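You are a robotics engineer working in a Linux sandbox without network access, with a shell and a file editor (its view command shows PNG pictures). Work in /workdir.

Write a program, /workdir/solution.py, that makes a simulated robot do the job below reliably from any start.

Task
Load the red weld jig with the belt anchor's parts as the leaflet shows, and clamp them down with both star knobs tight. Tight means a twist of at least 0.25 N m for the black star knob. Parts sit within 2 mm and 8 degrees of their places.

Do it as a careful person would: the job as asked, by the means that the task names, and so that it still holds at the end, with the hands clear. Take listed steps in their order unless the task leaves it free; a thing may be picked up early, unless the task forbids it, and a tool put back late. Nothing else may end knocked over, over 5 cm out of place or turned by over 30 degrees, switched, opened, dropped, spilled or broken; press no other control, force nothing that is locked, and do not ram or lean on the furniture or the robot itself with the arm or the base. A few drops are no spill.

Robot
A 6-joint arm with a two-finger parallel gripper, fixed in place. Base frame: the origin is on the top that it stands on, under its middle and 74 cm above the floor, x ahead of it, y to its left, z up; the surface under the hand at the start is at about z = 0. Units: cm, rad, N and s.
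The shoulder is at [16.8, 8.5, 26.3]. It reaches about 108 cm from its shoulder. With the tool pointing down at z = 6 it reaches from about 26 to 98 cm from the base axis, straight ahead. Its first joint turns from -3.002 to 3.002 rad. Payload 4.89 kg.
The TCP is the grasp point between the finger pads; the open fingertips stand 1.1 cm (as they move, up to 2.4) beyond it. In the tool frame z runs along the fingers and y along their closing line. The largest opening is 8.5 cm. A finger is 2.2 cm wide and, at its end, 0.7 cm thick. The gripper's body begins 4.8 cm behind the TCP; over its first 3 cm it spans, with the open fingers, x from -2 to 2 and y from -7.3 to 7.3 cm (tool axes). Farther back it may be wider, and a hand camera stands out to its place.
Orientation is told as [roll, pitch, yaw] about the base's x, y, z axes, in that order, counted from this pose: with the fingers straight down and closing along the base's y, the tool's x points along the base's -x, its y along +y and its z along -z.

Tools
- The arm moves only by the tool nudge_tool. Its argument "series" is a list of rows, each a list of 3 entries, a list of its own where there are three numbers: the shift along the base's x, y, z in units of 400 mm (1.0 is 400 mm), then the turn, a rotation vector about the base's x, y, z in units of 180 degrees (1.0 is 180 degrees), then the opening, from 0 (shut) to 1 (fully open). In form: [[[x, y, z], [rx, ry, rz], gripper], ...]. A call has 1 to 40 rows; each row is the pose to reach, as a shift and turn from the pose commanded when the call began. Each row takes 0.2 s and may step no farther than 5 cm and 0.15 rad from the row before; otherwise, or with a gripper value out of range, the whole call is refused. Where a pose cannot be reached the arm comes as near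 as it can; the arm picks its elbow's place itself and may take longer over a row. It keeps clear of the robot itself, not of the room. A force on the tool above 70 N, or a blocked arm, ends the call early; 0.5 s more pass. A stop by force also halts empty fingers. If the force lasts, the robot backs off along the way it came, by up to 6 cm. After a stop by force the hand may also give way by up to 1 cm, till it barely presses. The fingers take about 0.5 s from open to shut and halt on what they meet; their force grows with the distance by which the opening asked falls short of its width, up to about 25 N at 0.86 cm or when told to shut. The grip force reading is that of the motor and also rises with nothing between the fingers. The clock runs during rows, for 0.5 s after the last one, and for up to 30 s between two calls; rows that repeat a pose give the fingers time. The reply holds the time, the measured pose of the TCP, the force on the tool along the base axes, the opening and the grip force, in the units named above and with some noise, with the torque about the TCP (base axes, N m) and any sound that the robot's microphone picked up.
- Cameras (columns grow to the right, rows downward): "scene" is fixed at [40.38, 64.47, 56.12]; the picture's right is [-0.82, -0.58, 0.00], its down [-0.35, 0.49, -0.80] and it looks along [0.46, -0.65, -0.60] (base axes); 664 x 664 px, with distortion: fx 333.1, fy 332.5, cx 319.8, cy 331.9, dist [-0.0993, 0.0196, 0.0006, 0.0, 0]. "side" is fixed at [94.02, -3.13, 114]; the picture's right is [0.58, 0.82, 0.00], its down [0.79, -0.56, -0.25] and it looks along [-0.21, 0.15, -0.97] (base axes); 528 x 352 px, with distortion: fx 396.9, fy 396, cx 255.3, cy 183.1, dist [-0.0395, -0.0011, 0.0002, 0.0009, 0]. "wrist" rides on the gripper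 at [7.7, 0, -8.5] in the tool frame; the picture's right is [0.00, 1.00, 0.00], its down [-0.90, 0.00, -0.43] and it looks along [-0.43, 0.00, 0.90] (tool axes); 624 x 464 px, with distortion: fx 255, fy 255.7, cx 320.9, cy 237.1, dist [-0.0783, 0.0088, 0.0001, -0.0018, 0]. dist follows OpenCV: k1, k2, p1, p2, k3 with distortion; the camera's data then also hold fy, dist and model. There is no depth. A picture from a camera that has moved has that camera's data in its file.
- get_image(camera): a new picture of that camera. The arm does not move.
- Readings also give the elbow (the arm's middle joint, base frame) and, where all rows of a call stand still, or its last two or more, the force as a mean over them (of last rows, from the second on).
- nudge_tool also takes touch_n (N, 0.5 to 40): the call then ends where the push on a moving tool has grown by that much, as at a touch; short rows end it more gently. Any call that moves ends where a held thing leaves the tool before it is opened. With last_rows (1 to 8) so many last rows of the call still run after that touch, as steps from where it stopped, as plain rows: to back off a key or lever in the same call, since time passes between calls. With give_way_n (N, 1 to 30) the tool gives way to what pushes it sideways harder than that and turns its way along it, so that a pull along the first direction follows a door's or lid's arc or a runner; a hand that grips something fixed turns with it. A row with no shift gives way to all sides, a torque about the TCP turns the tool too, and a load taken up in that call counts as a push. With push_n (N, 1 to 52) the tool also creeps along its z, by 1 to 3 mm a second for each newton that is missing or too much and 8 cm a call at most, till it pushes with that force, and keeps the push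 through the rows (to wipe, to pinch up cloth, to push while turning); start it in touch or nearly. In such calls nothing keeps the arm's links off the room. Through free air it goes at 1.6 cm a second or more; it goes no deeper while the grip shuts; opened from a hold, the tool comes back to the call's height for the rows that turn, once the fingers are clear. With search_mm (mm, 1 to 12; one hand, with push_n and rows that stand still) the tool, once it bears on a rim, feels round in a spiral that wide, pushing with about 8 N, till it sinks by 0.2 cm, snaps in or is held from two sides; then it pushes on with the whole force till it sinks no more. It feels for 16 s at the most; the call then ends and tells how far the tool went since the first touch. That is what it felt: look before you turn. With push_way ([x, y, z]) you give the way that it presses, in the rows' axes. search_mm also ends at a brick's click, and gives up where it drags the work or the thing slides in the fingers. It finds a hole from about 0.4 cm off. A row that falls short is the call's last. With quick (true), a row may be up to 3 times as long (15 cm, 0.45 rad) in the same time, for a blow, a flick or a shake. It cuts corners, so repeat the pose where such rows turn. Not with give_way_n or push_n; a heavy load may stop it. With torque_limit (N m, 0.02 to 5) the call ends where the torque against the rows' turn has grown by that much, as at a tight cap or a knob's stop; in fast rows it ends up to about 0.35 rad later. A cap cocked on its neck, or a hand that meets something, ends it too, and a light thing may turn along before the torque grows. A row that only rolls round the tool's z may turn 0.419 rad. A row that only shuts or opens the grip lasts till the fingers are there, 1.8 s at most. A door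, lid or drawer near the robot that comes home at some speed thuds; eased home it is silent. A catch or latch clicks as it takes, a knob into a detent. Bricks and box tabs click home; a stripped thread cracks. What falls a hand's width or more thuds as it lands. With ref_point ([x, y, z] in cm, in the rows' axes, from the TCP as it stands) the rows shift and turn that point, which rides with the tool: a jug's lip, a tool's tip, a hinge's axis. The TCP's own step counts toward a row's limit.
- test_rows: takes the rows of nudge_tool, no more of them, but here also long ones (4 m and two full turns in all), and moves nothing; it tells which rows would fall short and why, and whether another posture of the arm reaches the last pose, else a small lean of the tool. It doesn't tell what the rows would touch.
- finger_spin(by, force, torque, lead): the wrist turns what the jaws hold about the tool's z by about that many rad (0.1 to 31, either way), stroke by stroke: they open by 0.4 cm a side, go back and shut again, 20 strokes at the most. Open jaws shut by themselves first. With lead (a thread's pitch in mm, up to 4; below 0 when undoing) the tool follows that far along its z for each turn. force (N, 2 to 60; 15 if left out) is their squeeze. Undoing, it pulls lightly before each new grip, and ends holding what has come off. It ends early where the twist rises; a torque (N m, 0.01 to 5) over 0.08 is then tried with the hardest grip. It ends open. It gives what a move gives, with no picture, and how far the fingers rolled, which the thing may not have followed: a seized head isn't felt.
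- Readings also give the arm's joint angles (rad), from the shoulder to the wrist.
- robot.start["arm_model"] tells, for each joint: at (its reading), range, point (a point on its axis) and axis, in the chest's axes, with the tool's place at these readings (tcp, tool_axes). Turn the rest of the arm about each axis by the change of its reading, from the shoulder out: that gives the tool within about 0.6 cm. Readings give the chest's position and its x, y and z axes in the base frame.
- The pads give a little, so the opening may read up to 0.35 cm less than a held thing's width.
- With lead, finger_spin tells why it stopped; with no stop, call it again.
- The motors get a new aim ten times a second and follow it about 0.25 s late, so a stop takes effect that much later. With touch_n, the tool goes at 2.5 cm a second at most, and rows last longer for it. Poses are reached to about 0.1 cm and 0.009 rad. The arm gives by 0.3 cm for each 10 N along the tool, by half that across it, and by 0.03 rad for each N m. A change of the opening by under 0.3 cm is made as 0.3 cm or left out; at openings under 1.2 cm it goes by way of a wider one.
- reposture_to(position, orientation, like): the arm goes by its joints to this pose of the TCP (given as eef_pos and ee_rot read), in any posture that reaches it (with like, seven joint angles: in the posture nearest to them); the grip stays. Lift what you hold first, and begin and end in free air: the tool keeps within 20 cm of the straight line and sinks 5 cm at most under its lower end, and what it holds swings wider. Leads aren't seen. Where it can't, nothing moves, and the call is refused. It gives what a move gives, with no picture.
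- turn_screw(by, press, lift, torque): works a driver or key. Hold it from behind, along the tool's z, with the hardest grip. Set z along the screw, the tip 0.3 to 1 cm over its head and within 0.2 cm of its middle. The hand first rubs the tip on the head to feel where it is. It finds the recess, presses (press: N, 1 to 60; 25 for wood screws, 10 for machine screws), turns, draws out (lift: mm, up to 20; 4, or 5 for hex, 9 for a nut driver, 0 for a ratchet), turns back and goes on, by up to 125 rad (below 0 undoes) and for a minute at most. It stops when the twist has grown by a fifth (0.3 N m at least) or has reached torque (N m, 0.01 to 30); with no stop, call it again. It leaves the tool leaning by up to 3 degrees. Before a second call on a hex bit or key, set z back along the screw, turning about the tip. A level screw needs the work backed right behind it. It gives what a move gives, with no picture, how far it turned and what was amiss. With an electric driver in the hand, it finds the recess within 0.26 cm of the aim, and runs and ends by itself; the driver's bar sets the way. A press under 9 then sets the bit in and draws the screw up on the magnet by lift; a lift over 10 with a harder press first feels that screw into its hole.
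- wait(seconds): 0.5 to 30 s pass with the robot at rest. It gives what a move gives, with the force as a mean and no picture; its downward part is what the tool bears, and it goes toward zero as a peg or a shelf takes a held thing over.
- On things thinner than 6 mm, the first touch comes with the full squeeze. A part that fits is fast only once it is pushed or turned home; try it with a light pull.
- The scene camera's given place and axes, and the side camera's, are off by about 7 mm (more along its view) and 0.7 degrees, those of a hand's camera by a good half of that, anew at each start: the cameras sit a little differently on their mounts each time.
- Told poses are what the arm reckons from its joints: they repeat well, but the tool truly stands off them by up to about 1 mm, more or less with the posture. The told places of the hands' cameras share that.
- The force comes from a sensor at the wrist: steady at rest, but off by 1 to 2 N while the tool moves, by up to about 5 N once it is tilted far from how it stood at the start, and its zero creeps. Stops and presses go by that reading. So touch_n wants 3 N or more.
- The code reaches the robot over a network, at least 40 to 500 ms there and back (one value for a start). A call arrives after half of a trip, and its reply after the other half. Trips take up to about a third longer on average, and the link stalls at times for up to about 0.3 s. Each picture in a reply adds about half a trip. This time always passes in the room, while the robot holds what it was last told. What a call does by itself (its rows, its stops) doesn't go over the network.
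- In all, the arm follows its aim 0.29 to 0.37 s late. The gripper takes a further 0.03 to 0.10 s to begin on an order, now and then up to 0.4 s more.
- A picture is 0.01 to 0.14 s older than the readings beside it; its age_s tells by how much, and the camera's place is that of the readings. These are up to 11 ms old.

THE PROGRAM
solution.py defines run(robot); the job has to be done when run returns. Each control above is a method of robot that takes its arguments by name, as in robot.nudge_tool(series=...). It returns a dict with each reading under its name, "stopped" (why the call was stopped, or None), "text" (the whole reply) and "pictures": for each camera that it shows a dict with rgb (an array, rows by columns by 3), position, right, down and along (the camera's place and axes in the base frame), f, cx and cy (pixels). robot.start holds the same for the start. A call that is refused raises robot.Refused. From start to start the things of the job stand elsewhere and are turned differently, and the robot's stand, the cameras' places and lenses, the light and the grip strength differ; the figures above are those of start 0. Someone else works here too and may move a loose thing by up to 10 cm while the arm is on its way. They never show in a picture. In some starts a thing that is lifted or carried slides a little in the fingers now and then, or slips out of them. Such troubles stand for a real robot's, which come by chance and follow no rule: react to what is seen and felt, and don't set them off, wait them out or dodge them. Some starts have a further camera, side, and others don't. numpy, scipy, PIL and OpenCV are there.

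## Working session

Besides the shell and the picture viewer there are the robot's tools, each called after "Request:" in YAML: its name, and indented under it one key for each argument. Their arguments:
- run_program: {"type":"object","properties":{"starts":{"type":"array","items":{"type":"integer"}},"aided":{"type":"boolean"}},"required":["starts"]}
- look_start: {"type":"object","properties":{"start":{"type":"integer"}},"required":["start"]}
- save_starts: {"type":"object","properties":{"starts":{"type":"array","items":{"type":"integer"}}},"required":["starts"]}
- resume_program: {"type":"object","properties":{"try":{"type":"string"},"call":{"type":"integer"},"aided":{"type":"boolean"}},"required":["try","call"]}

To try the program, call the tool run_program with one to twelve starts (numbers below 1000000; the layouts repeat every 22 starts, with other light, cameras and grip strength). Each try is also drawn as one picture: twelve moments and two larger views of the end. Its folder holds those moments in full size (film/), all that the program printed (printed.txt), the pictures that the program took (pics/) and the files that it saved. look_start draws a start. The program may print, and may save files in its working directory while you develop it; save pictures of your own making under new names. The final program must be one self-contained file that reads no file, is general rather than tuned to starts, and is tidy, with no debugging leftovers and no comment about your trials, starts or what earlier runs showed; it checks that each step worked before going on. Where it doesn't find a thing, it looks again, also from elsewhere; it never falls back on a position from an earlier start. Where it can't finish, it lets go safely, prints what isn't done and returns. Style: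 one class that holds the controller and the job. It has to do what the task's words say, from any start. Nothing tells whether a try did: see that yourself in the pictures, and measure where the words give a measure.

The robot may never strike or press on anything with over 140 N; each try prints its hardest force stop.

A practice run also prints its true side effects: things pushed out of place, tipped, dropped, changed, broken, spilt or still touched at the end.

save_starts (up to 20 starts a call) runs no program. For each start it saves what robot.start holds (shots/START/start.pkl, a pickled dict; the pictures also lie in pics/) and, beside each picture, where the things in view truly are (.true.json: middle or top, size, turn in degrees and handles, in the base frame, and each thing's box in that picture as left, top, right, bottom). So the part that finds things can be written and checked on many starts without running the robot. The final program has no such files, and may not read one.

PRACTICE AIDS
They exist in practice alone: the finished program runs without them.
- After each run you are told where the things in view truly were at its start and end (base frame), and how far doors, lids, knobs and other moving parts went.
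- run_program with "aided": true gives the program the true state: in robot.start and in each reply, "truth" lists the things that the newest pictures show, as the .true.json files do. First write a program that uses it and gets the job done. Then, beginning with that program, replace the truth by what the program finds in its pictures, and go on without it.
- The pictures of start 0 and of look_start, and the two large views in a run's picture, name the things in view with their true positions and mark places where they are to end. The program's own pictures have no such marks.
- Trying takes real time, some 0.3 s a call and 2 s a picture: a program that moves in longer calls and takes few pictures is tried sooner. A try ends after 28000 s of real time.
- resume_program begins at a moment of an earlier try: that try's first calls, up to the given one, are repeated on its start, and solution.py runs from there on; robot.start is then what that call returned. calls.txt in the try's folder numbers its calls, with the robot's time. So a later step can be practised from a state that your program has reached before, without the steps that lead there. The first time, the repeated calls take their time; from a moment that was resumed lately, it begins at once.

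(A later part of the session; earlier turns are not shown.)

```bash
cd /workdir/dev; cat src/45_detect.py
```

```text
LEAST_MERIT, SURE_MERIT, SURE_OUTLINE = 0.3, 0.35, 0.65


def find_leaflet(view, near, tint):
    """The leaflet's place near a given one, from its pale margin against the wood, or None."""
    slope = [(0.5 * t, 0.87 * t) for t in np.linspace(1, 28, 10)]
    along = np.linspace(-20, 20, 15)
    on = [(x, 0.3, 0.5) for x in along] + [(s * 20.4, *at) for s in SIDES for at in slope]
    off = [(x, -1, 0) for x in along] + [(s * 22.4, *at) for s in SIDES for at in [(-1, 0), (0, 0), *slope]]
    guesses = [near @ pose(x, y, 0, yaw) for x in range(-16, 17) for y in np.arange(-9.8, 10, 0.7)
               for yaw in np.arange(-0.35, 0.36, 0.035)]
    points = np.array([apply(guess, on + off) for guess in guesses], np.float32)
    level, red, blue = cv2.split(view.colours - np.float32([np.median(view.colours[view.free, 0]), *tint]))
    paper = np.where((blue - red > 0.15) & (red < 0) & (level > -0.4), 1, -1) * view.free
    votes = sample(paper, pixels(view, points))
    merit = votes[:, :len(on)].sum(1) - votes[:, len(on):].sum(1)
    place, support = fit_place([view], LEAFLET, guesses[merit.argmax()], (8, 6, 4, 3, 2, 2), spread=(2, 2, 0.1))
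    return place if support > 0.25 else None


def ramp(values, low, high):
    return np.clip((values - low) / (high - low), 0, 1)


def silhouette(view, body, place):
    return outline(view, body.solids, inv(view.camera) @ place) > 0


def grown(mask, width):
    return cv2.dilate(mask.astype(np.uint8), np.ones((2 * width + 1,) * 2, np.uint8)) > 0


def read_bench(view, tint, jig, fixtures):
    """Notes where the view shows the bench top, and how much each pixel there looks like a part."""
    view.fixtures = fixtures
    covered = outline(view, [BENCH], inv(view.camera) @ jig) == 0
    for body, place in fixtures:
        covered |= silhouette(view, body, place)
    covered = covered.astype(np.uint8)
    centres, radii = arm_spheres(joints_for(view.tool, False))
    for centre, radius in zip(apply(inv(view.camera), centres), radii):
        if centre[2] > radius + 4:
            ball = centre + 1.15 * radius * unit(rod(0, 0, 1, -0.6, 0.6).corners)
            fill(covered, project(view, ball), 1)
    view.bench = view.free & ~grown(covered, 2)
    level, red, blue = cv2.split(view.colours - np.float32([0, *tint]))
    wooden = view.bench & (abs(red) < 0.07) & (abs(blue) < 0.09)
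    for _ in range(3):
        sums = cv2.resize(np.dstack([level * wooden, wooden]), None, fx=1 / 4, fy=1 / 4, interpolation=cv2.INTER_AREA)
        sums = cv2.GaussianBlur(sums, (0, 0), 3) + 0.02 * cv2.GaussianBlur(sums, (0, 0), 12) + 1e-9
        shade = level - cv2.resize(sums[..., 0] / sums[..., 1], level.shape[::-1])
        wooden &= shade > -0.17
    copper = ramp(red, 0.07, 0.2) * ramp(blue + 1.8 * red, -0.15, 0.05)
    yellow = ramp(-blue, 0.12, 0.35) * (1 - copper) * ramp(shade, -1.9, -1.3)
    plain = (1 - copper) * (1 - yellow)
    neutral = ramp(blue - red, 0.08, 0.28)
    glare = 0.8 * ramp(shade, 0.14, 0.3)
    view.looks = {
        "copper": np.maximum(copper, glare * (1 - yellow) * (1 - neutral)),
        "yellow": np.maximum(yellow, glare * (1 - copper) * (1 - neutral) * ramp(-blue, 0, 0.1)),
        "ring": plain * np.maximum(neutral, ramp(-shade, 0.5, 0.9)) * cv2.dilate(neutral * ramp(shade, -1.2, -0.7), np.ones((9, 9))),
        "steel": plain * np.maximum(neutral, 0.7 * ramp(-shade, 0.1, 0.45)) * ramp(shade, -2.2, -1.0),
        "black": plain * np.maximum(neutral * ramp(-shade, 0.1, 0.5), ramp(-shade, 0.35, 0.9))}


def coloured(kind, place):
    """The part's colour and the shape that shows it: a standing tube's side only mirrors the bench."""
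    if kind == "tube" and place[2, 2] > 0.9:
        return Record(colour="ring", body=TUBE_TOP)
    return Record(colour=COLOURS[kind], body=SHAPES[kind])


def best_overlays(view, kind, rest, evidence, blob):
    """Slides the part's outline over a blob at each yaw: the best few as (gain, place)."""
    body = coloured(kind, rest).body
    corners = apply(rest, body.corners)
    height = corners[:, 2].mean()
    period = 2 * np.pi / (REPEATS[kind] if rest[2, 2] > 0.9 else 1)
    count = int(period * min(norm(corners[:, :2], axis=1).max(), 7) / 0.65) or 1
    rows, columns = np.nonzero(blob)
    anchor = on_plane(view, [columns.mean(), rows.mean()], height)
    found = []
    for yaw in np.arange(count) * period / count:
        place = pose(*anchor[:2], 0, yaw) @ rest
        outlines = [pixels(view, apply(place, solid.corners)) for solid in body.solids]
        corner = np.floor(np.vstack(outlines).min(0))
        size = (np.vstack(outlines).max(0) - corner + 2).astype(int)
        if size.max() > 600:
            continue
        template = np.zeros(size[::-1], np.float32)
        for uv in outlines:
            fill(template, uv - corner, 1)
        if template.sum() > 4 * len(rows):
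            continue
        low = np.array([columns.min(), rows.min()]) - size * 2 // 3
        span = np.array([np.ptp(columns), np.ptp(rows)]) + size * 4 // 3 + 2
        window = cv2.warpAffine(evidence, np.float32([[1, 0, -low[0]], [0, 1, -low[1]]]), span)
        _, gain, _, at = cv2.minMaxLoc(cv2.matchTemplate(window, template, cv2.TM_CCORR))
        middle = on_plane(view, pixels(view, anchor) + low + at - corner, height)
        found.append((gain, pose(*middle[:2], 0, yaw) @ rest))
    peaks = [each for k, each in enumerate(found) if each[0] >= max(found[k - 1][0], found[(k + 1) % len(found)][0])]
    return sorted(peaks, key=lambda each: -each[0])[:4]


def propose(view, kinds, taken, toppled):
    """Rough (kind, place) guesses for the blobs that no known part accounts for."""
    tries = [(kind, rest) for kind in kinds
             for rest in [np.eye(4), *[lying(kind, down) for down, _ in TOPPLES[kind] if toppled]]]
    guesses = []
    for colour in sorted({coloured(*each).colour for each in tries}):
        evidence = np.float32((2 * view.looks[colour] - 1) * (view.bench & ~taken))
        for _ in range(3):
            solid = cv2.morphologyEx(np.uint8(evidence > 0.1), cv2.MORPH_OPEN, np.ones((3, 3), np.uint8))
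            count, labels, stats, middles = cv2.connectedComponentsWithStats(solid)
            for label in range(1, count):
                per_cm = view.focal / apply(inv(view.camera), on_plane(view, middles[label], 1))[2]
                if per_cm < 3.5 or stats[label, cv2.CC_STAT_AREA] < 1.3 * per_cm ** 2:
                    continue
                found = [(gain, kind, place) for kind, rest in tries if coloured(kind, rest).colour == colour
                         for gain, place in best_overlays(view, kind, rest, evidence, labels == label)]
                if not found:
                    evidence[labels == label] = 0
                    continue
                most, kind, place = max(found, key=lambda each: each[0])
                guesses += [each[1:] for each in found if each[0] >= 0.75 * most]
                evidence[grown(silhouette(view, SHAPES[kind], place), 2)] = 0
    return guesses


def in_sight(view, body, place, taken):
    """The share of the body's edges that the view shows against the bare bench."""
    points = apply(inv(view.camera) @ place, body.points)
    return np.mean(sample(view.bench & ~taken, project(view, points)) & (points[:, 2] > 3))


def likeness(view, kind, place, taken):
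    """How well the part's outline fits a blob of its colour, from 0 to 1."""
    mask = silhouette(view, SHAPES[kind], place)
    width = int(0.5 * view.focal / norm(place[:3, 3] - view.camera[:3, 3]))
    inside = silhouette(view, coloured(kind, place).body, place) & view.bench & ~taken
    around = grown(mask, width + 2) & ~grown(mask, 1) & view.bench & ~taken
    looks = view.looks[coloured(kind, place).colour]
    return looks[inside].sum() / (inside.sum() + 3) - looks[around].sum() / (around.sum() + 3)


def covered_by(view, parts):
    mask = np.zeros(view.free.shape, bool)
    for part in parts:
        mask |= silhouette(view, SHAPES[part.kind], part.place)
    return grown(mask, 2)


def same_place(kind, one, other, slack=0.7):
    """Whether two poses put the part's body and its holes in the same place, the same way up."""
    body = SHAPES[kind]
    marks = np.vstack([body.corners, body.points[body.rims]])
    return abs(one[2, 2] - other[2, 2]) < 0.5 and cdist(apply(one, marks), apply(other, marks)).min(1).max() < slack


def overlap(one, other):
    """Whether two parts would share the same room."""
    return norm((one.place - other.place)[:2, 3]) < 1.5 or any(
        distance(SHAPES[a.kind].planes, apply(inv(a.place) @ b.place, SHAPES[b.kind].points)).min() < -0.1
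        for a, b in ((one, other), (other, one)))


def hole_evidence(views, body, place):
    """Above zero where the views show the body's holes in their places, below where they show none."""
    votes = []
    for view in views:
        relative = inv(view.camera) @ place
        index = visible_edges(view, body, relative)[0]
        if body.rims[index].any():
            _, _, offset, strength = match_edges(view, body, relative, index[body.rims[index]], 2)
            votes += list(strength * np.exp(-(offset / 1.1) ** 2) - 0.35)
    return sum(votes) / (len(votes) + 8)


def examine(views, taken, kind, place):
    """Fits a guess to the views that show it: the part with its merit, or None if none shows it."""
    body = SHAPES[kind]
    shares = np.array([in_sight(view, body, place, mask) for view, mask in zip(views, taken)])
    if shares.max() < 0.45:
        return None
    seeing = [(view, mask) for view, mask, share in zip(views, taken, shares) if share > 0.3]

    def match(at):
        return np.average([likeness(view, kind, at, mask) for view, mask in seeing], weights=shares[shares > 0.3])

    if match(place) < 0.2:
        return Record(kind=kind, place=place, merit=0.0)
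    covers = views[0].fixtures
    place, support = fit_place([view for view, _ in seeing], body, place, covers=covers)
    if len(seeing) > 1:
        support = np.mean([fit_place([view], body, place, (2, 1.5), covers, (0.1, 0.1, 0.02))[1]
                           for view, _ in seeing])
    merit = support * match(place)
    holes = hole_evidence([view for view, _ in seeing], body, place)
    return Record(kind=kind, place=place, merit=merit, rank=merit * shares.sum() ** 0.15 * (1 + 0.4 * holes))


def find_parts(views, wanted, known, toppled):
    """Seeks parts of the wanted kinds (a list with repeats) beside the known ones; if toppled, in any way up."""
    taken = [covered_by(view, known) for view in views]
    guesses = []
    for view, mask in zip(views, taken):
        for kind, place in propose(view, sorted(set(wanted)), mask, toppled):
            if not any(kind == other and same_place(kind, place, at) for other, at in guesses):
                guesses.append((kind, place))
    candidates = [examine(views, taken, *guess) for guess in guesses]
    candidates = [part for part in candidates if part and part.merit > LEAST_MERIT]
    wanted, found = list(wanted), []
    for part in sorted(candidates, key=lambda part: -part.rank):
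        if part.kind in wanted and not any(overlap(part, other) for other in found + known):
            wanted.remove(part.kind)
            found.append(part)
    return found


def is_gone(view, part, others):
    """Whether the view shows the part's place without the part."""
    taken = covered_by(view, others)
    return (in_sight(view, SHAPES[part.kind], part.place, taken) > 0.7
            and norm((view.camera - part.place)[:3, 3]) < 45 and likeness(view, part.kind, part.place, taken) < 0.25)


def read_changes(view, before, jig, parts):
    """Notes where the view differs from an earlier one from the same place (1) and where not (below 0)."""
    marks = apply(jig, [(x, y, 3) for x in (-15, 15) for y in (-10, 10)])
    warp = cv2.getPerspectiveTransform(*(np.float32(pixels(each, marks)) for each in (before, view)))
    old, near = cv2.warpPerspective(before.tones, warp, view.free.shape[::-1]), np.ones((3, 3))
    excess = np.maximum(view.tones - cv2.dilate(old, near), cv2.erode(old, near) - view.tones).max(2)
    known = grown(covered_by(view, parts) | before.covered, 3)
    view.change = np.float32((1.6 * ramp(excess, 0.015, 0.06) - 0.6) * (view.free & ~known))


def changed_spot(views, kind, jig):
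    """The point on or beside the jig where all the views show something new, or None."""
    grid = apply(jig, np.mgrid[-18:18:0.4, -13:12:0.4, 0.5:11:0.4].reshape(3, -1).T)
    blur = 4 * norm(np.ptp(SHAPES[kind].corners, axis=0)) ** 0.7
    shares = np.array([sample(cv2.GaussianBlur(np.maximum(view.change, 0), (0, 0), blur), pixels(view, grid))
                       for view in views])
    best = shares.prod(0).argmax()
    return grid[best] if shares[:, best].min() > 0.06 else None


def fit_fallen(views, closer, kind, spot, covers):
    """The pose, turned in any way, of a part that shows as a change in the views, and its merit."""
    body, chance = SHAPES[kind], np.random.default_rng(0)
    middle, size = body.corners.mean(0), norm(np.ptp(body.corners, axis=0))

    def gain(place):
        return sum(view.change[silhouette(view, body, place)].sum() for view in views)

    def climb(place):
        most = gain(place)
        for step in np.geomspace(1, 0.15, 120):
            jump = step * chance.normal(size=6) * np.repeat([0.2 + 0.03 * size, 1.3 / size], 3)
            other = moved(place, jump, apply(place, middle))
            most, place = max((most, place), (gain(other), other), key=lambda each: each[0])
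        return place

    def judged(place):
        place, support = fit_place(views + closer, body, place, (8, 6, 4, 3, 3, 2, 2, 1.5), covers, [1] * 3 + [0.3] * 3)
        points = apply(place, body.points)
        depth = np.min([points[:, 2], *(distance(cover.planes, apply(inv(at), points)) for cover, at in covers)], 0)
        return place, support * np.exp(-6 * np.mean(depth < -0.15)), gain(place)

    turns = Rotation.random(1000, chance).as_rotvec()
    guesses = sorted((moved(np.eye(4), [*spot - middle, *turn], middle) for turn in turns), key=gain, reverse=True)
    found = [judged(climb(guess)) for guess in guesses[:120:3]]
    most = max(1.0, *(each[2] for each in found))
    place, merit = max(((place, support * (1 + share / most) / 2) for place, support, share in found), key=lambda each: each[1])
    if kind in REVERSIBLE and place[2, 2] < 0:
        place = place @ moved(np.eye(4), [0, 0, 0, np.pi, 0, 0], middle)
    return place, merit


def fit_hold(view, mount, grip):
    """The held part's pose in the tool's frame, and how well the view bears it out."""
    pivot = np.array([0, 0, fingertip(grip.width) - 0.6])

    def best_fit(hold, slides, reaches, spread):
        fits = []
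        for start in (moved(hold, slide, pivot) for slide in slides):
            x, support = fit_edges([view], SHAPES[grip.kind], lambda x: [inv(mount) @ moved(start, x, pivot)], spread, reaches)
            fits.append((moved(start, x, pivot), support))
        return max(fits, key=lambda each: each[1])

    kept = best_fit(grip.hold, [(0, y, 0, 0, 0, 0) for y in (0, -0.15, 0.15)], (4, 3, 2, 2, 1.5),
                    (0.1, 0.1, 0.025, 0.003, 0.004, 0.005))
    slides = [*product((-0.35, 0, 0.35), (0, 0.4), (-0.15, 0, 0.15))]
    if kept[1] < 0.6:
        slides += product((-0.8, 0, 0.8), (0, 0.8), (-0.4, -0.2, 0, 0.2, 0.4))
    slid = best_fit(grip.hold, [(x, 0, z, 0, pitch, 0) for x, z, pitch in slides], (6, 4, 3, 2, 2, 1.5),
                    (0.3, 0.15, 0.3, 0.005, 0.1, 0.02))
    return slid if slid[1] > kept[1] + 0.15 else kept


def fit_seat(view, kind, place, covers):
    """How far (x, y, z, yaw) a loaded part stands off its place, and how well the view bears that out."""
    def fit(start):
        return fit_edges([view], SHAPES[kind], lambda x: [inv(view.camera) @ pose(*x[:3]) @ start @ pose(yaw=x[3])],
                         (0.1, 0.1, 0.1, 0.05), (4, 3, 2, 2, 1.5), covers)

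    yaws = np.arange(6) * np.pi / 18 if kind == "knob" else [0]
    return max((fit(place @ pose(yaw=yaw)) for yaw in yaws), key=lambda each: each[1])
```

```bash
cd /workdir/dev; cat src/50_plan.py
```

```text
# ----------------------------------------------------------------------------------------------
# Planning moves and grips
# ----------------------------------------------------------------------------------------------

LEANS = sorted({s * lean for lean in (0, 0.15, 0.3, 0.42, 0.54, 0.66, 0.78, 0.9, 1.02) for s in SIDES})
DETOUR = 2.0
STAND_OFF = 9.0
HOVER = 11.0
LEEWAY = 2.4
EDGE_RISE = 5.0


def obstacle(body, place):
    """A body at its place, ready for distance tests."""
    points = apply(place, np.vstack([body.points, body.corners]))
    return Record(points=points, planes=body.planes @ inv(place), low=points.min(0), high=points.max(0))


def clearance(one, others, enough):
    """The distance of one obstacle from the others, or enough if it is more."""
    least = enough
    for other in others:
        if (other.low - enough < one.high).all() and (one.low - enough < other.high).all():
            for a, b in ((one, other), (other, one)):
                near = a.points[((a.points > b.low - enough) & (a.points < b.high + enough)).all(1)]
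                if len(near):
                    least = min(least, distance(b.planes, near).min())
    return least


def hand_at(tool, gap):
    return obstacle(hand_shape(round(gap, 1)), tool)


def ball_distance(thing, centres):
    """The distance of each point from a convex obstacle."""
    planes = thing.planes[0]
    sides = centres @ planes[:, :3].T + planes[:, 3]
    lengths = sides.max(1)
    beside = (distance(thing.planes, centres - lengths[:, None] * planes[sides.argmax(1), :3]) > 0.01) & (lengths < 10)
    lengths[beside] = cdist(centres[beside], thing.points).min(1, initial=np.inf)
    return lengths


def leeway(tool, room):
    """The arm's distance from the furniture at this pose; zero if it cannot go there."""
    joints = joints_for(tool)
    if joints is None or any(separation(tool, other) < 2.5 for other in room.shunned):
        return 0.0
    centres, radii = arm_spheres(joints)
    hand = apply(tool, hand_shape(FULL_GAP).corners)
    if ((centres[:, 2] - radii).min() < 5.0 or (distance(room.stand.planes, centres[16:]) - radii[16:]).min() < 4.3
            or (cdist(hand, centres[:28]) - radii[:28]).min() < 4.3):
        return 0.0
    return min((ball_distance(thing, centres) - radii).min() for thing in room.furniture)


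def is_free(tool, gap, room, things, held=None, margin=1.2):
    """Whether arm, hand and held part keep the margin from everything at this pose."""
    if leeway(tool, room) < LEEWAY + margin:
        return False
    movers = [hand_at(tool, gap)] + ([obstacle(SHAPES[held.kind], tool @ held.hold)] if held else [])
    margin = max(margin, 0.3)
    return all(mover.low[2] > margin and clearance(mover, room.fixed + things, margin) >= margin
               for mover in movers)


def straight(start, goal, step=3.0):
    """Poses along a straight line; the last is the goal."""
    turn, shift = rotation_vector(goal @ inv(start)), (goal - start)[:3, 3]
    count = int(max(norm(shift) / step, norm(turn) / 0.1)) + 1
    return [moved(start, np.array([*shift, *turn]) * share, start[:3, 3]) for share in np.arange(1, count + 1) / count]


def swing(start, goal):
    """Poses along an even motion of all joints; the last is the goal."""
    first, last = joints_for(start, False), joints_for(goal, False)
    fine = [arm_chain(joints)[3] for joints in np.linspace(first, last, 17)]
    count = int(16 * max(max(norm((a - b)[:3, 3]) / 4.2, norm(rotation_vector(a @ inv(b))) / 0.135)
                         for a, b in zip(fine, fine[1:]))) + 1
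    return [arm_chain(joints)[3] for joints in np.linspace(first, last, count + 1)[1:-1]] + [goal]


def raised(tool, height, outward=0.0):
    out = unit(tool[:3, 3] * [1, 1, 0] - SHOULDER * [1, 1, 0])
    return shifted(tool, UP * max(height - tool[2, 3], 0) + outward * out)


def straight_wrist(tool):
    """The tool's pose with the arm as it is, but without the wrist's sideways bend."""
    joints = joints_for(tool, False)
    return arm_chain([*joints[:4], np.pi / 2, joints[5]])[3]


def route(start, goal, gap, room, things, held):
    """A free way between two poses, or None."""
    def at_an_end(tool):
        return min(separation(tool, start), separation(tool, goal)) < 1.5

    sidesteps = sorted([*product((0, 8, -8), repeat=2), (-16, -16)], key=norm)
    for margin, height, (leave, arrive), bent in product((2.0, 1.2, 0.1), (0, 17, 24, 32, 42), sidesteps, (True, False)):
        first, last = raised(start, height, leave), raised(goal, height, arrive)
        if joints_for(last) is None or (height and joints_for(first) is None) or (height < 24 and not bent):
            continue
        stops = [first, last] if bent else [first, straight_wrist(first), straight_wrist(last), last]
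        path = [*straight(start, first), *(tool for leg in zip(stops, stops[1:]) for tool in swing(*leg)),
                *straight(last, goal)]
        if all(at_an_end(tool) or is_free(tool, gap, room, things, held, margin) for tool in path):
            return path
    return None


@lru_cache(maxsize=None)
def leaning_pad(width, depth, lean):
    """The tool's pose that centres the pads' lowest depth over the origin, their lowest edge at z = 0."""
    tool = tilt(0, lean) @ POINT_DOWN
    x, back = np.meshgrid(np.linspace(-1.1, 1.1, 23), np.linspace(0, 3, 31))
    pad = apply(tool, np.column_stack([x.ravel(), 0 * x.ravel(), fingertip(width) - back.ravel()]))
    lowest = pad[:, 2].min()
    return shifted(tool, [-pad[pad[:, 2] < lowest + depth, 0].mean(), 0, -lowest])


def grips(kind, place):
    """The ways to take a part where it lies, the likeliest first."""
    top = apply(place, SHAPES[kind].corners)[:, 2].max()
    upright = place[2, 2] > 0.9
    options = []
    for faces in PINCHES[kind]:
        if abs(place[2, :3] @ faces.line) > 0.1:
            continue
        depths = faces.depths if upright else sorted({min(depth, top - 0.2) for depth in (0.8, 1.1, 1.5, 2.2)})[::-1]
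        slides = {s * slide for slide in (faces.slides if upright else (0, 0.5, 1, 1.6, 2.5)) for s in SIDES}
        skews = [skew for skew in np.arange(-5, 6) * 0.2 if abs(skew) < faces.skew + 0.01]
        for (rank, depth), slide, lean, skew in product(enumerate(depths), sorted(slides), LEANS, skews):
            cost = faces.cost + 0.1 * rank + 0.3 * bool(slide) + 0.2 * abs(slide) + 2 * abs(lean) + 0.3 * bool(lean)
            options.append((cost + DETOUR * bool(skew) + 1.5 * abs(skew), faces, depth, slide, lean, skew))
    for cost, faces, depth, slide, lean, skew in sorted(options, key=lambda option: option[0]):
        line = place[:3, :3] @ faces.line
        middle = apply(place, faces.middle) + slide * np.cross(UP, line)
        for flip in (0, np.pi):
            frame = pose(*middle[:2], max(top - depth, 0.2), np.arctan2(-line[0], line[1]) + flip)
            hold, squared = (inv(frame @ pose(yaw=yaw) @ leaning_pad(faces.width, depth, lean)) @ place
                             for yaw in (skew, 0))
            yield Record(kind=kind, hold=hold, squared=squared, width=faces.width, skew=skew, cost=cost)


def contact_area(grip):
    """How much of the less covered pad lies on the part."""
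    x, back = np.meshgrid(np.linspace(-1.05, 1.05, 15), np.linspace(0.07, 3, 21))
    pads = [np.column_stack([x.ravel(), np.full(x.size, s * (grip.width / 2 - 0.1)), fingertip(grip.width) - back.ravel()])
            for s in SIDES]
    return 0.022 * min((distance(SHAPES[grip.kind].planes, apply(inv(grip.squared), pad)) < 0).sum() for pad in pads)


def way_down(grip, place):
    """How the tool stands as it sets the part down at the origin, if toppled then nearer to upright."""
    left = turns_to_right(grip.kind, place)
    best = Record(tool=grounded(grip.kind, place) @ inv(grip.squared), cost=30.0 * (left > 0), rights=False)
    area = contact_area(grip) if left else 1
    down, line = -place[2, :3], grip.squared[1, :3]
    for goal, count in rests(grip.kind):
        angle = np.arccos(np.clip(goal @ down, -1, 1))
        if count < left and abs(goal @ line) < 0.1 and angle < 2.45 and area > 0.25:
            turned = place @ twist([0, 0, 0, *unit(np.cross(goal, down)) * min(angle, 1.7)])
            tool = grounded(grip.kind, turned) @ inv(grip.squared)
            corners = apply(tool, hand_shape(round(grip.width, 1)).corners)
            fall = max(0.15 - corners[:, 2].min(), 0.7 - corners[32:, 2].min(), 0)
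            lean = np.arccos(np.clip(-tool[2, 2], -1, 1))
            cost = 3 * count + 6 * fall + 2 * lean + 3 * max(lean - 0.8, 0) + 1.5 / area
            if fall < 1.2 and lean < 0.96 and cost < best.cost:
                best = Record(tool=shifted(tool, UP * fall), cost=cost, rights=True)
    return best if area > 0.25 else None


def way_out(grip, part, room, things):
    """How the hand best comes to a part on the bench and leaves with it: opening, direction, cost."""
    tool = part.place @ inv(grip.hold)
    spare = leeway(tool, room)
    if spare < LEEWAY:
        return None
    near, body = room.fixed + things, SHAPES[part.kind]
    itself = obstacle(body, part.place)
    shut = clearance(hand_at(tool, grip.width), near, 0.8)
    span = grip.width / np.cos(grip.skew) + 2.2 * np.tan(abs(grip.skew))
    if part.kind in ("nut", "knob"):
        span = min(span, 2 * norm(body.corners[:, :2], axis=1).max())
    for play in (1.8, 1.3, 0.9):
        gap = min(span + play, FULL_GAP)
        hand = hand_at(tool, gap)
        if shut < 0.15 or hand.low[2] < 0.1 or clearance(hand, near, 0.2) < 0.15 or clearance(hand, [itself], 0.3) < 0.25:
            continue
        for way in (-tool[:3, 2], UP):
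            if not is_free(shifted(tool, way * STAND_OFF), gap, room, things):
                continue
            steps = [way * length for length in (0, 1, 2, 3, 4.5, 6.5)]
            hands = min(clearance(hand_at(shifted(tool, step), gap), near, 0.8) for step in steps)
            load = min(clearance(obstacle(body, shifted(part.place, step)), near, 0.3) for step in steps)
            if hands >= 0.15 and load >= clearance(itself, near, 0.3) - (0.4 if is_perched(part.kind, part.place) else 0.02):
                return Record(gap=gap, way=way, cost=1.8 - play + 2 * (0.8 - min(shut, hands)) + 2 * max(4.5 - spare, 0))
    return None


def way_in(grip, target, room, things):
    """How the held part best goes to its place in the jig: its pose there, the opening to let go with, cost."""
    repeats = REPEATS[grip.kind]
    places = [target @ pose(yaw=2 * np.pi * k / repeats) for k in range(repeats)]
    tools = [place @ inv(grip.hold) for place in places]
    if grip.skew or (grip.kind == "knob" and tools[0][2, 2] > -0.99):
        return None
    best = None
    for place, tool in sorted(zip(places, tools), key=lambda each: abs(joints_for(each[1], False)[5])):
        turn = 0.05 * abs(joints_for(tool, False)[5])
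        if (best and turn >= best.cost) or any(
                leeway(shifted(tool, UP * rise), room) < LEEWAY + 1.0 for rise in (0, HOVER - place[2, 3])):
            continue
        for play in (1.2, 0.7):
            gap, spare = min(grip.width + play, FULL_GAP), 0.5
            for rise, opening in ((0, gap), (0, grip.width), (1, gap), (2.5, gap), (4.5, gap)):
                if spare > 0.12:
                    spare = clearance(hand_at(shifted(tool, UP * rise), opening), room.fixed + things, spare)
            cost = 0.5 * (1.2 - play) + 2 * (0.5 - spare) + turn
            if spare > 0.12 and (best is None or cost < best.cost):
                best = Record(place=place, gap=gap, cost=cost)
    return best


def choose_grip(part, target, room, things):
    """The best grip for a part; one that cannot go straight into the jig costs a detour."""
    best, places = None, [part.place]
    if is_perched(part.kind, part.place):
        nearest = sorted(rests(part.kind), key=lambda rest: rest[0] @ part.place[2, :3])
        places = [levelled(part.kind, part.place, down) for down, _ in nearest if -down @ part.place[2, :3] > 0.5]
    for place in places:
        left, downs = turns_to_right(part.kind, place), {}
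        for grip in grips(part.kind, place):
            if best and grip.cost + 3 * left >= best.cost - 0.2:
                break
            if grip.squared.tobytes() not in downs:
                downs[grip.squared.tobytes()] = way_down(grip, place)
            grip.down = downs[grip.squared.tobytes()]
            if not grip.down or (best and grip.cost + grip.down.cost >= best.cost):
                continue
            grip.lift = way_out(grip, part, room, things)
            if grip.lift:
                entry = None if left or target is None else way_in(grip, target, room, things)
                grip.direct = entry is not None
                grip.cost += grip.lift.cost + (entry.cost if entry else DETOUR * (not grip.skew) + grip.down.cost)
                if best is None or grip.cost < best.cost:
                    best = grip
    return best


def make_room(jig=None, leaflet=None):
    """The things that stay where they are, as far as they are known."""
    stand, furniture = obstacle(STAND, np.eye(4)), [obstacle(POLE, np.eye(4))]
    furniture += [obstacle(body, place) for body, place in ((PEGBOARD, jig), (EASEL, leaflet)) if place is not None]
    return Record(stand=stand, furniture=furniture, shunned=[],
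                  fixed=[stand, *furniture] + ([] if jig is None else [obstacle(JIG, jig)]))


def descent(kind, place):
    """The part's poses in the jig's frame from above down to its seat, in short steps where it may touch."""
    steps, height, seat = [], HOVER, place[2, 3] - 0.12
    while height > seat:
        aside = 0.12 if kind == "bracket" and height > 5.5 else 0.0
        steps.append(shifted(place, [0, aside, height - place[2, 3]]))
        wary = height < seat + 0.7 or any(-0.6 < height - entry < 0.65 for entry in ENTRIES[kind])
        height -= 0.15 if wary else 0.45
    return [*steps, shifted(place, -0.12 * UP)]


def parking_spots(grip, origin, jig, room, things):
    """Tool poses that set the held part down on a free spot in easy reach, the best first."""
    size = norm(apply(grip.down.tool @ grip.hold, SHAPES[grip.kind].corners)[:, :2], axis=1).max()
    rim = np.vstack([thing.points[::3] for thing in things + room.fixed])[:, :2]
    spots = apply(jig, [(x, y, 0) for x in range(-46, 47, 2) for y in range(-16, 15, 2)])
    spare = cdist(spots[:, :2], rim).min(1) - size
    radius = norm(spots[:, :2] - SHOULDER[:2], axis=1)
    costs = (0.5 * np.maximum(6 - spare, 0) + 0.1 * np.maximum(abs(radius - 58) - 18, 0)
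             + 0.02 * norm((spots - origin)[:, :2], axis=1))
    gap = min(grip.lift.gap + 1, FULL_GAP)
    for k in np.argsort(costs):
        if spare[k] > 1.0 and 32 < radius[k] < 86:
            for turn in (0, 0.5, -0.5, 1.0, -1.0, 1.6, -1.6, 2.3, -2.3, 3.1):
                tool = pose(*spots[k], turn) @ grip.down.tool
                if (leeway(tool, room) > LEEWAY + 2.0 and is_free(shifted(tool, UP * STAND_OFF), FULL_GAP, room, things)
                        and clearance(obstacle(SHAPES[grip.kind], tool @ grip.hold), room.fixed, 1.0) >= 1.0
                        and all(clearance(hand_at(shifted(tool, UP * rise), gap), room.fixed + things, 1.0) >= 1.0
                                for rise in (0, 3, 6))):
                    yield tool


def settled(kind, place):
    """The pose in which a part that is let go like this comes to rest on the bench."""
    down, count = max(rests(kind), key=lambda rest: -rest[0] @ place[2, :3])
    level, middle = levelled(kind, place, down), apply(place, SHAPES[kind].corners).mean(0)
    return pose(*middle[:2]) @ grounded(kind, level if count else pose(yaw=yaw_of(level)))


def choose_parking(grip, origin, target, jig, room, things):
    """The tool's pose that sets the held part down where the next grip gets it on, or None."""
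    spots = list(islice(parking_spots(grip, origin, jig, room, things), 10))
    for tool in spots:
        place = settled(grip.kind, tool @ grip.hold)
        again = choose_grip(Record(kind=grip.kind, place=place), target, room, things)
        if again and (again.direct or again.down.rights or target is None):
            return tool
    return spots[0] if spots else None


def swept(start, goal, things):
    """For each thing, whether the leaflet would come too near it on its way from one place to another."""
    easels = [obstacle(EASEL, place) for place in (start, *straight(start, goal))]
    gaps = [[clearance(easel, [thing], 1.5) for easel in easels] for thing in things]
    return [min(each) < each[0] - 0.1 for each in gaps]


def leaflet_places(leaflet, jig, tools, things):
    """Places for the leaflet that leave room for the first of these tool poses, the best first."""
    hands, fixed, rated = [hand_at(tool, FULL_GAP) for tool in tools], make_room(jig).fixed, []
    for *shift, yaw in product(range(-32, 33, 4), (0, 3, 6, 9), (0, 0.2, -0.2, 0.4, -0.4)):
        place = shifted(leaflet, jig[:3, :2] @ shift) @ pose(yaw=yaw)
        room, easel = make_room(jig, place), obstacle(EASEL, place)
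        spares = (min(leeway(tool, room) - LEEWAY, clearance(hand, [easel], 4.0)) for tool, hand in zip(tools, hands))
        if abs((inv(jig) @ place)[0, 3]) < 45 and (spare := next(spares)) > 1.0 and not any(swept(leaflet, place, fixed)):
            crowding = np.maximum(3.5 - np.array([spare, *spares]), 0).sum()
            rated.append((crowding + 0.08 * separation(place, leaflet) + 4 * sum(swept(leaflet, place, things)), place))
    return [place for _, place in sorted(rated, key=lambda each: each[0])]


def plan_carry(start, goal, jig, margin):
    """The tool's poses that take the leaflet by its top edge from one place to another, or None."""
    places, bare = [start, *straight(start, goal, 0.7)], make_room(jig)
    rooms = [(place, make_room(jig, place)) for place in (start, goal, *places[5::5])]
    board, options = [obstacle(LEAFLET, np.eye(4))], []
    for along, lean, flip in product(range(-12, 13, 4), LEANS, (0, np.pi)):
        hold = TOP_EDGE @ pose(along, 0, -2, flip) @ leaning_pad(0.3, 2, lean)
        if (all(is_free(shifted(place @ hold, UP * EDGE_RISE), FULL_GAP, room, [], None, margin) for place, room in rooms[:2])
                and clearance(hand_at(hold, 0.3), board, 0.1) > -0.05
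                and all(is_free(place @ hold, FULL_GAP, bare, [], None, margin) for place, _ in rooms)):
            spare = min(leeway(place @ hold, room) for place, room in rooms)
            if spare > LEEWAY + margin:
                options.append((0.1 * abs(along) + abs(lean) + 3 * max(3.5 - spare, 0), hold))
    return [place @ min(options, key=lambda option: option[0])[1] for place in places] if options else None
```

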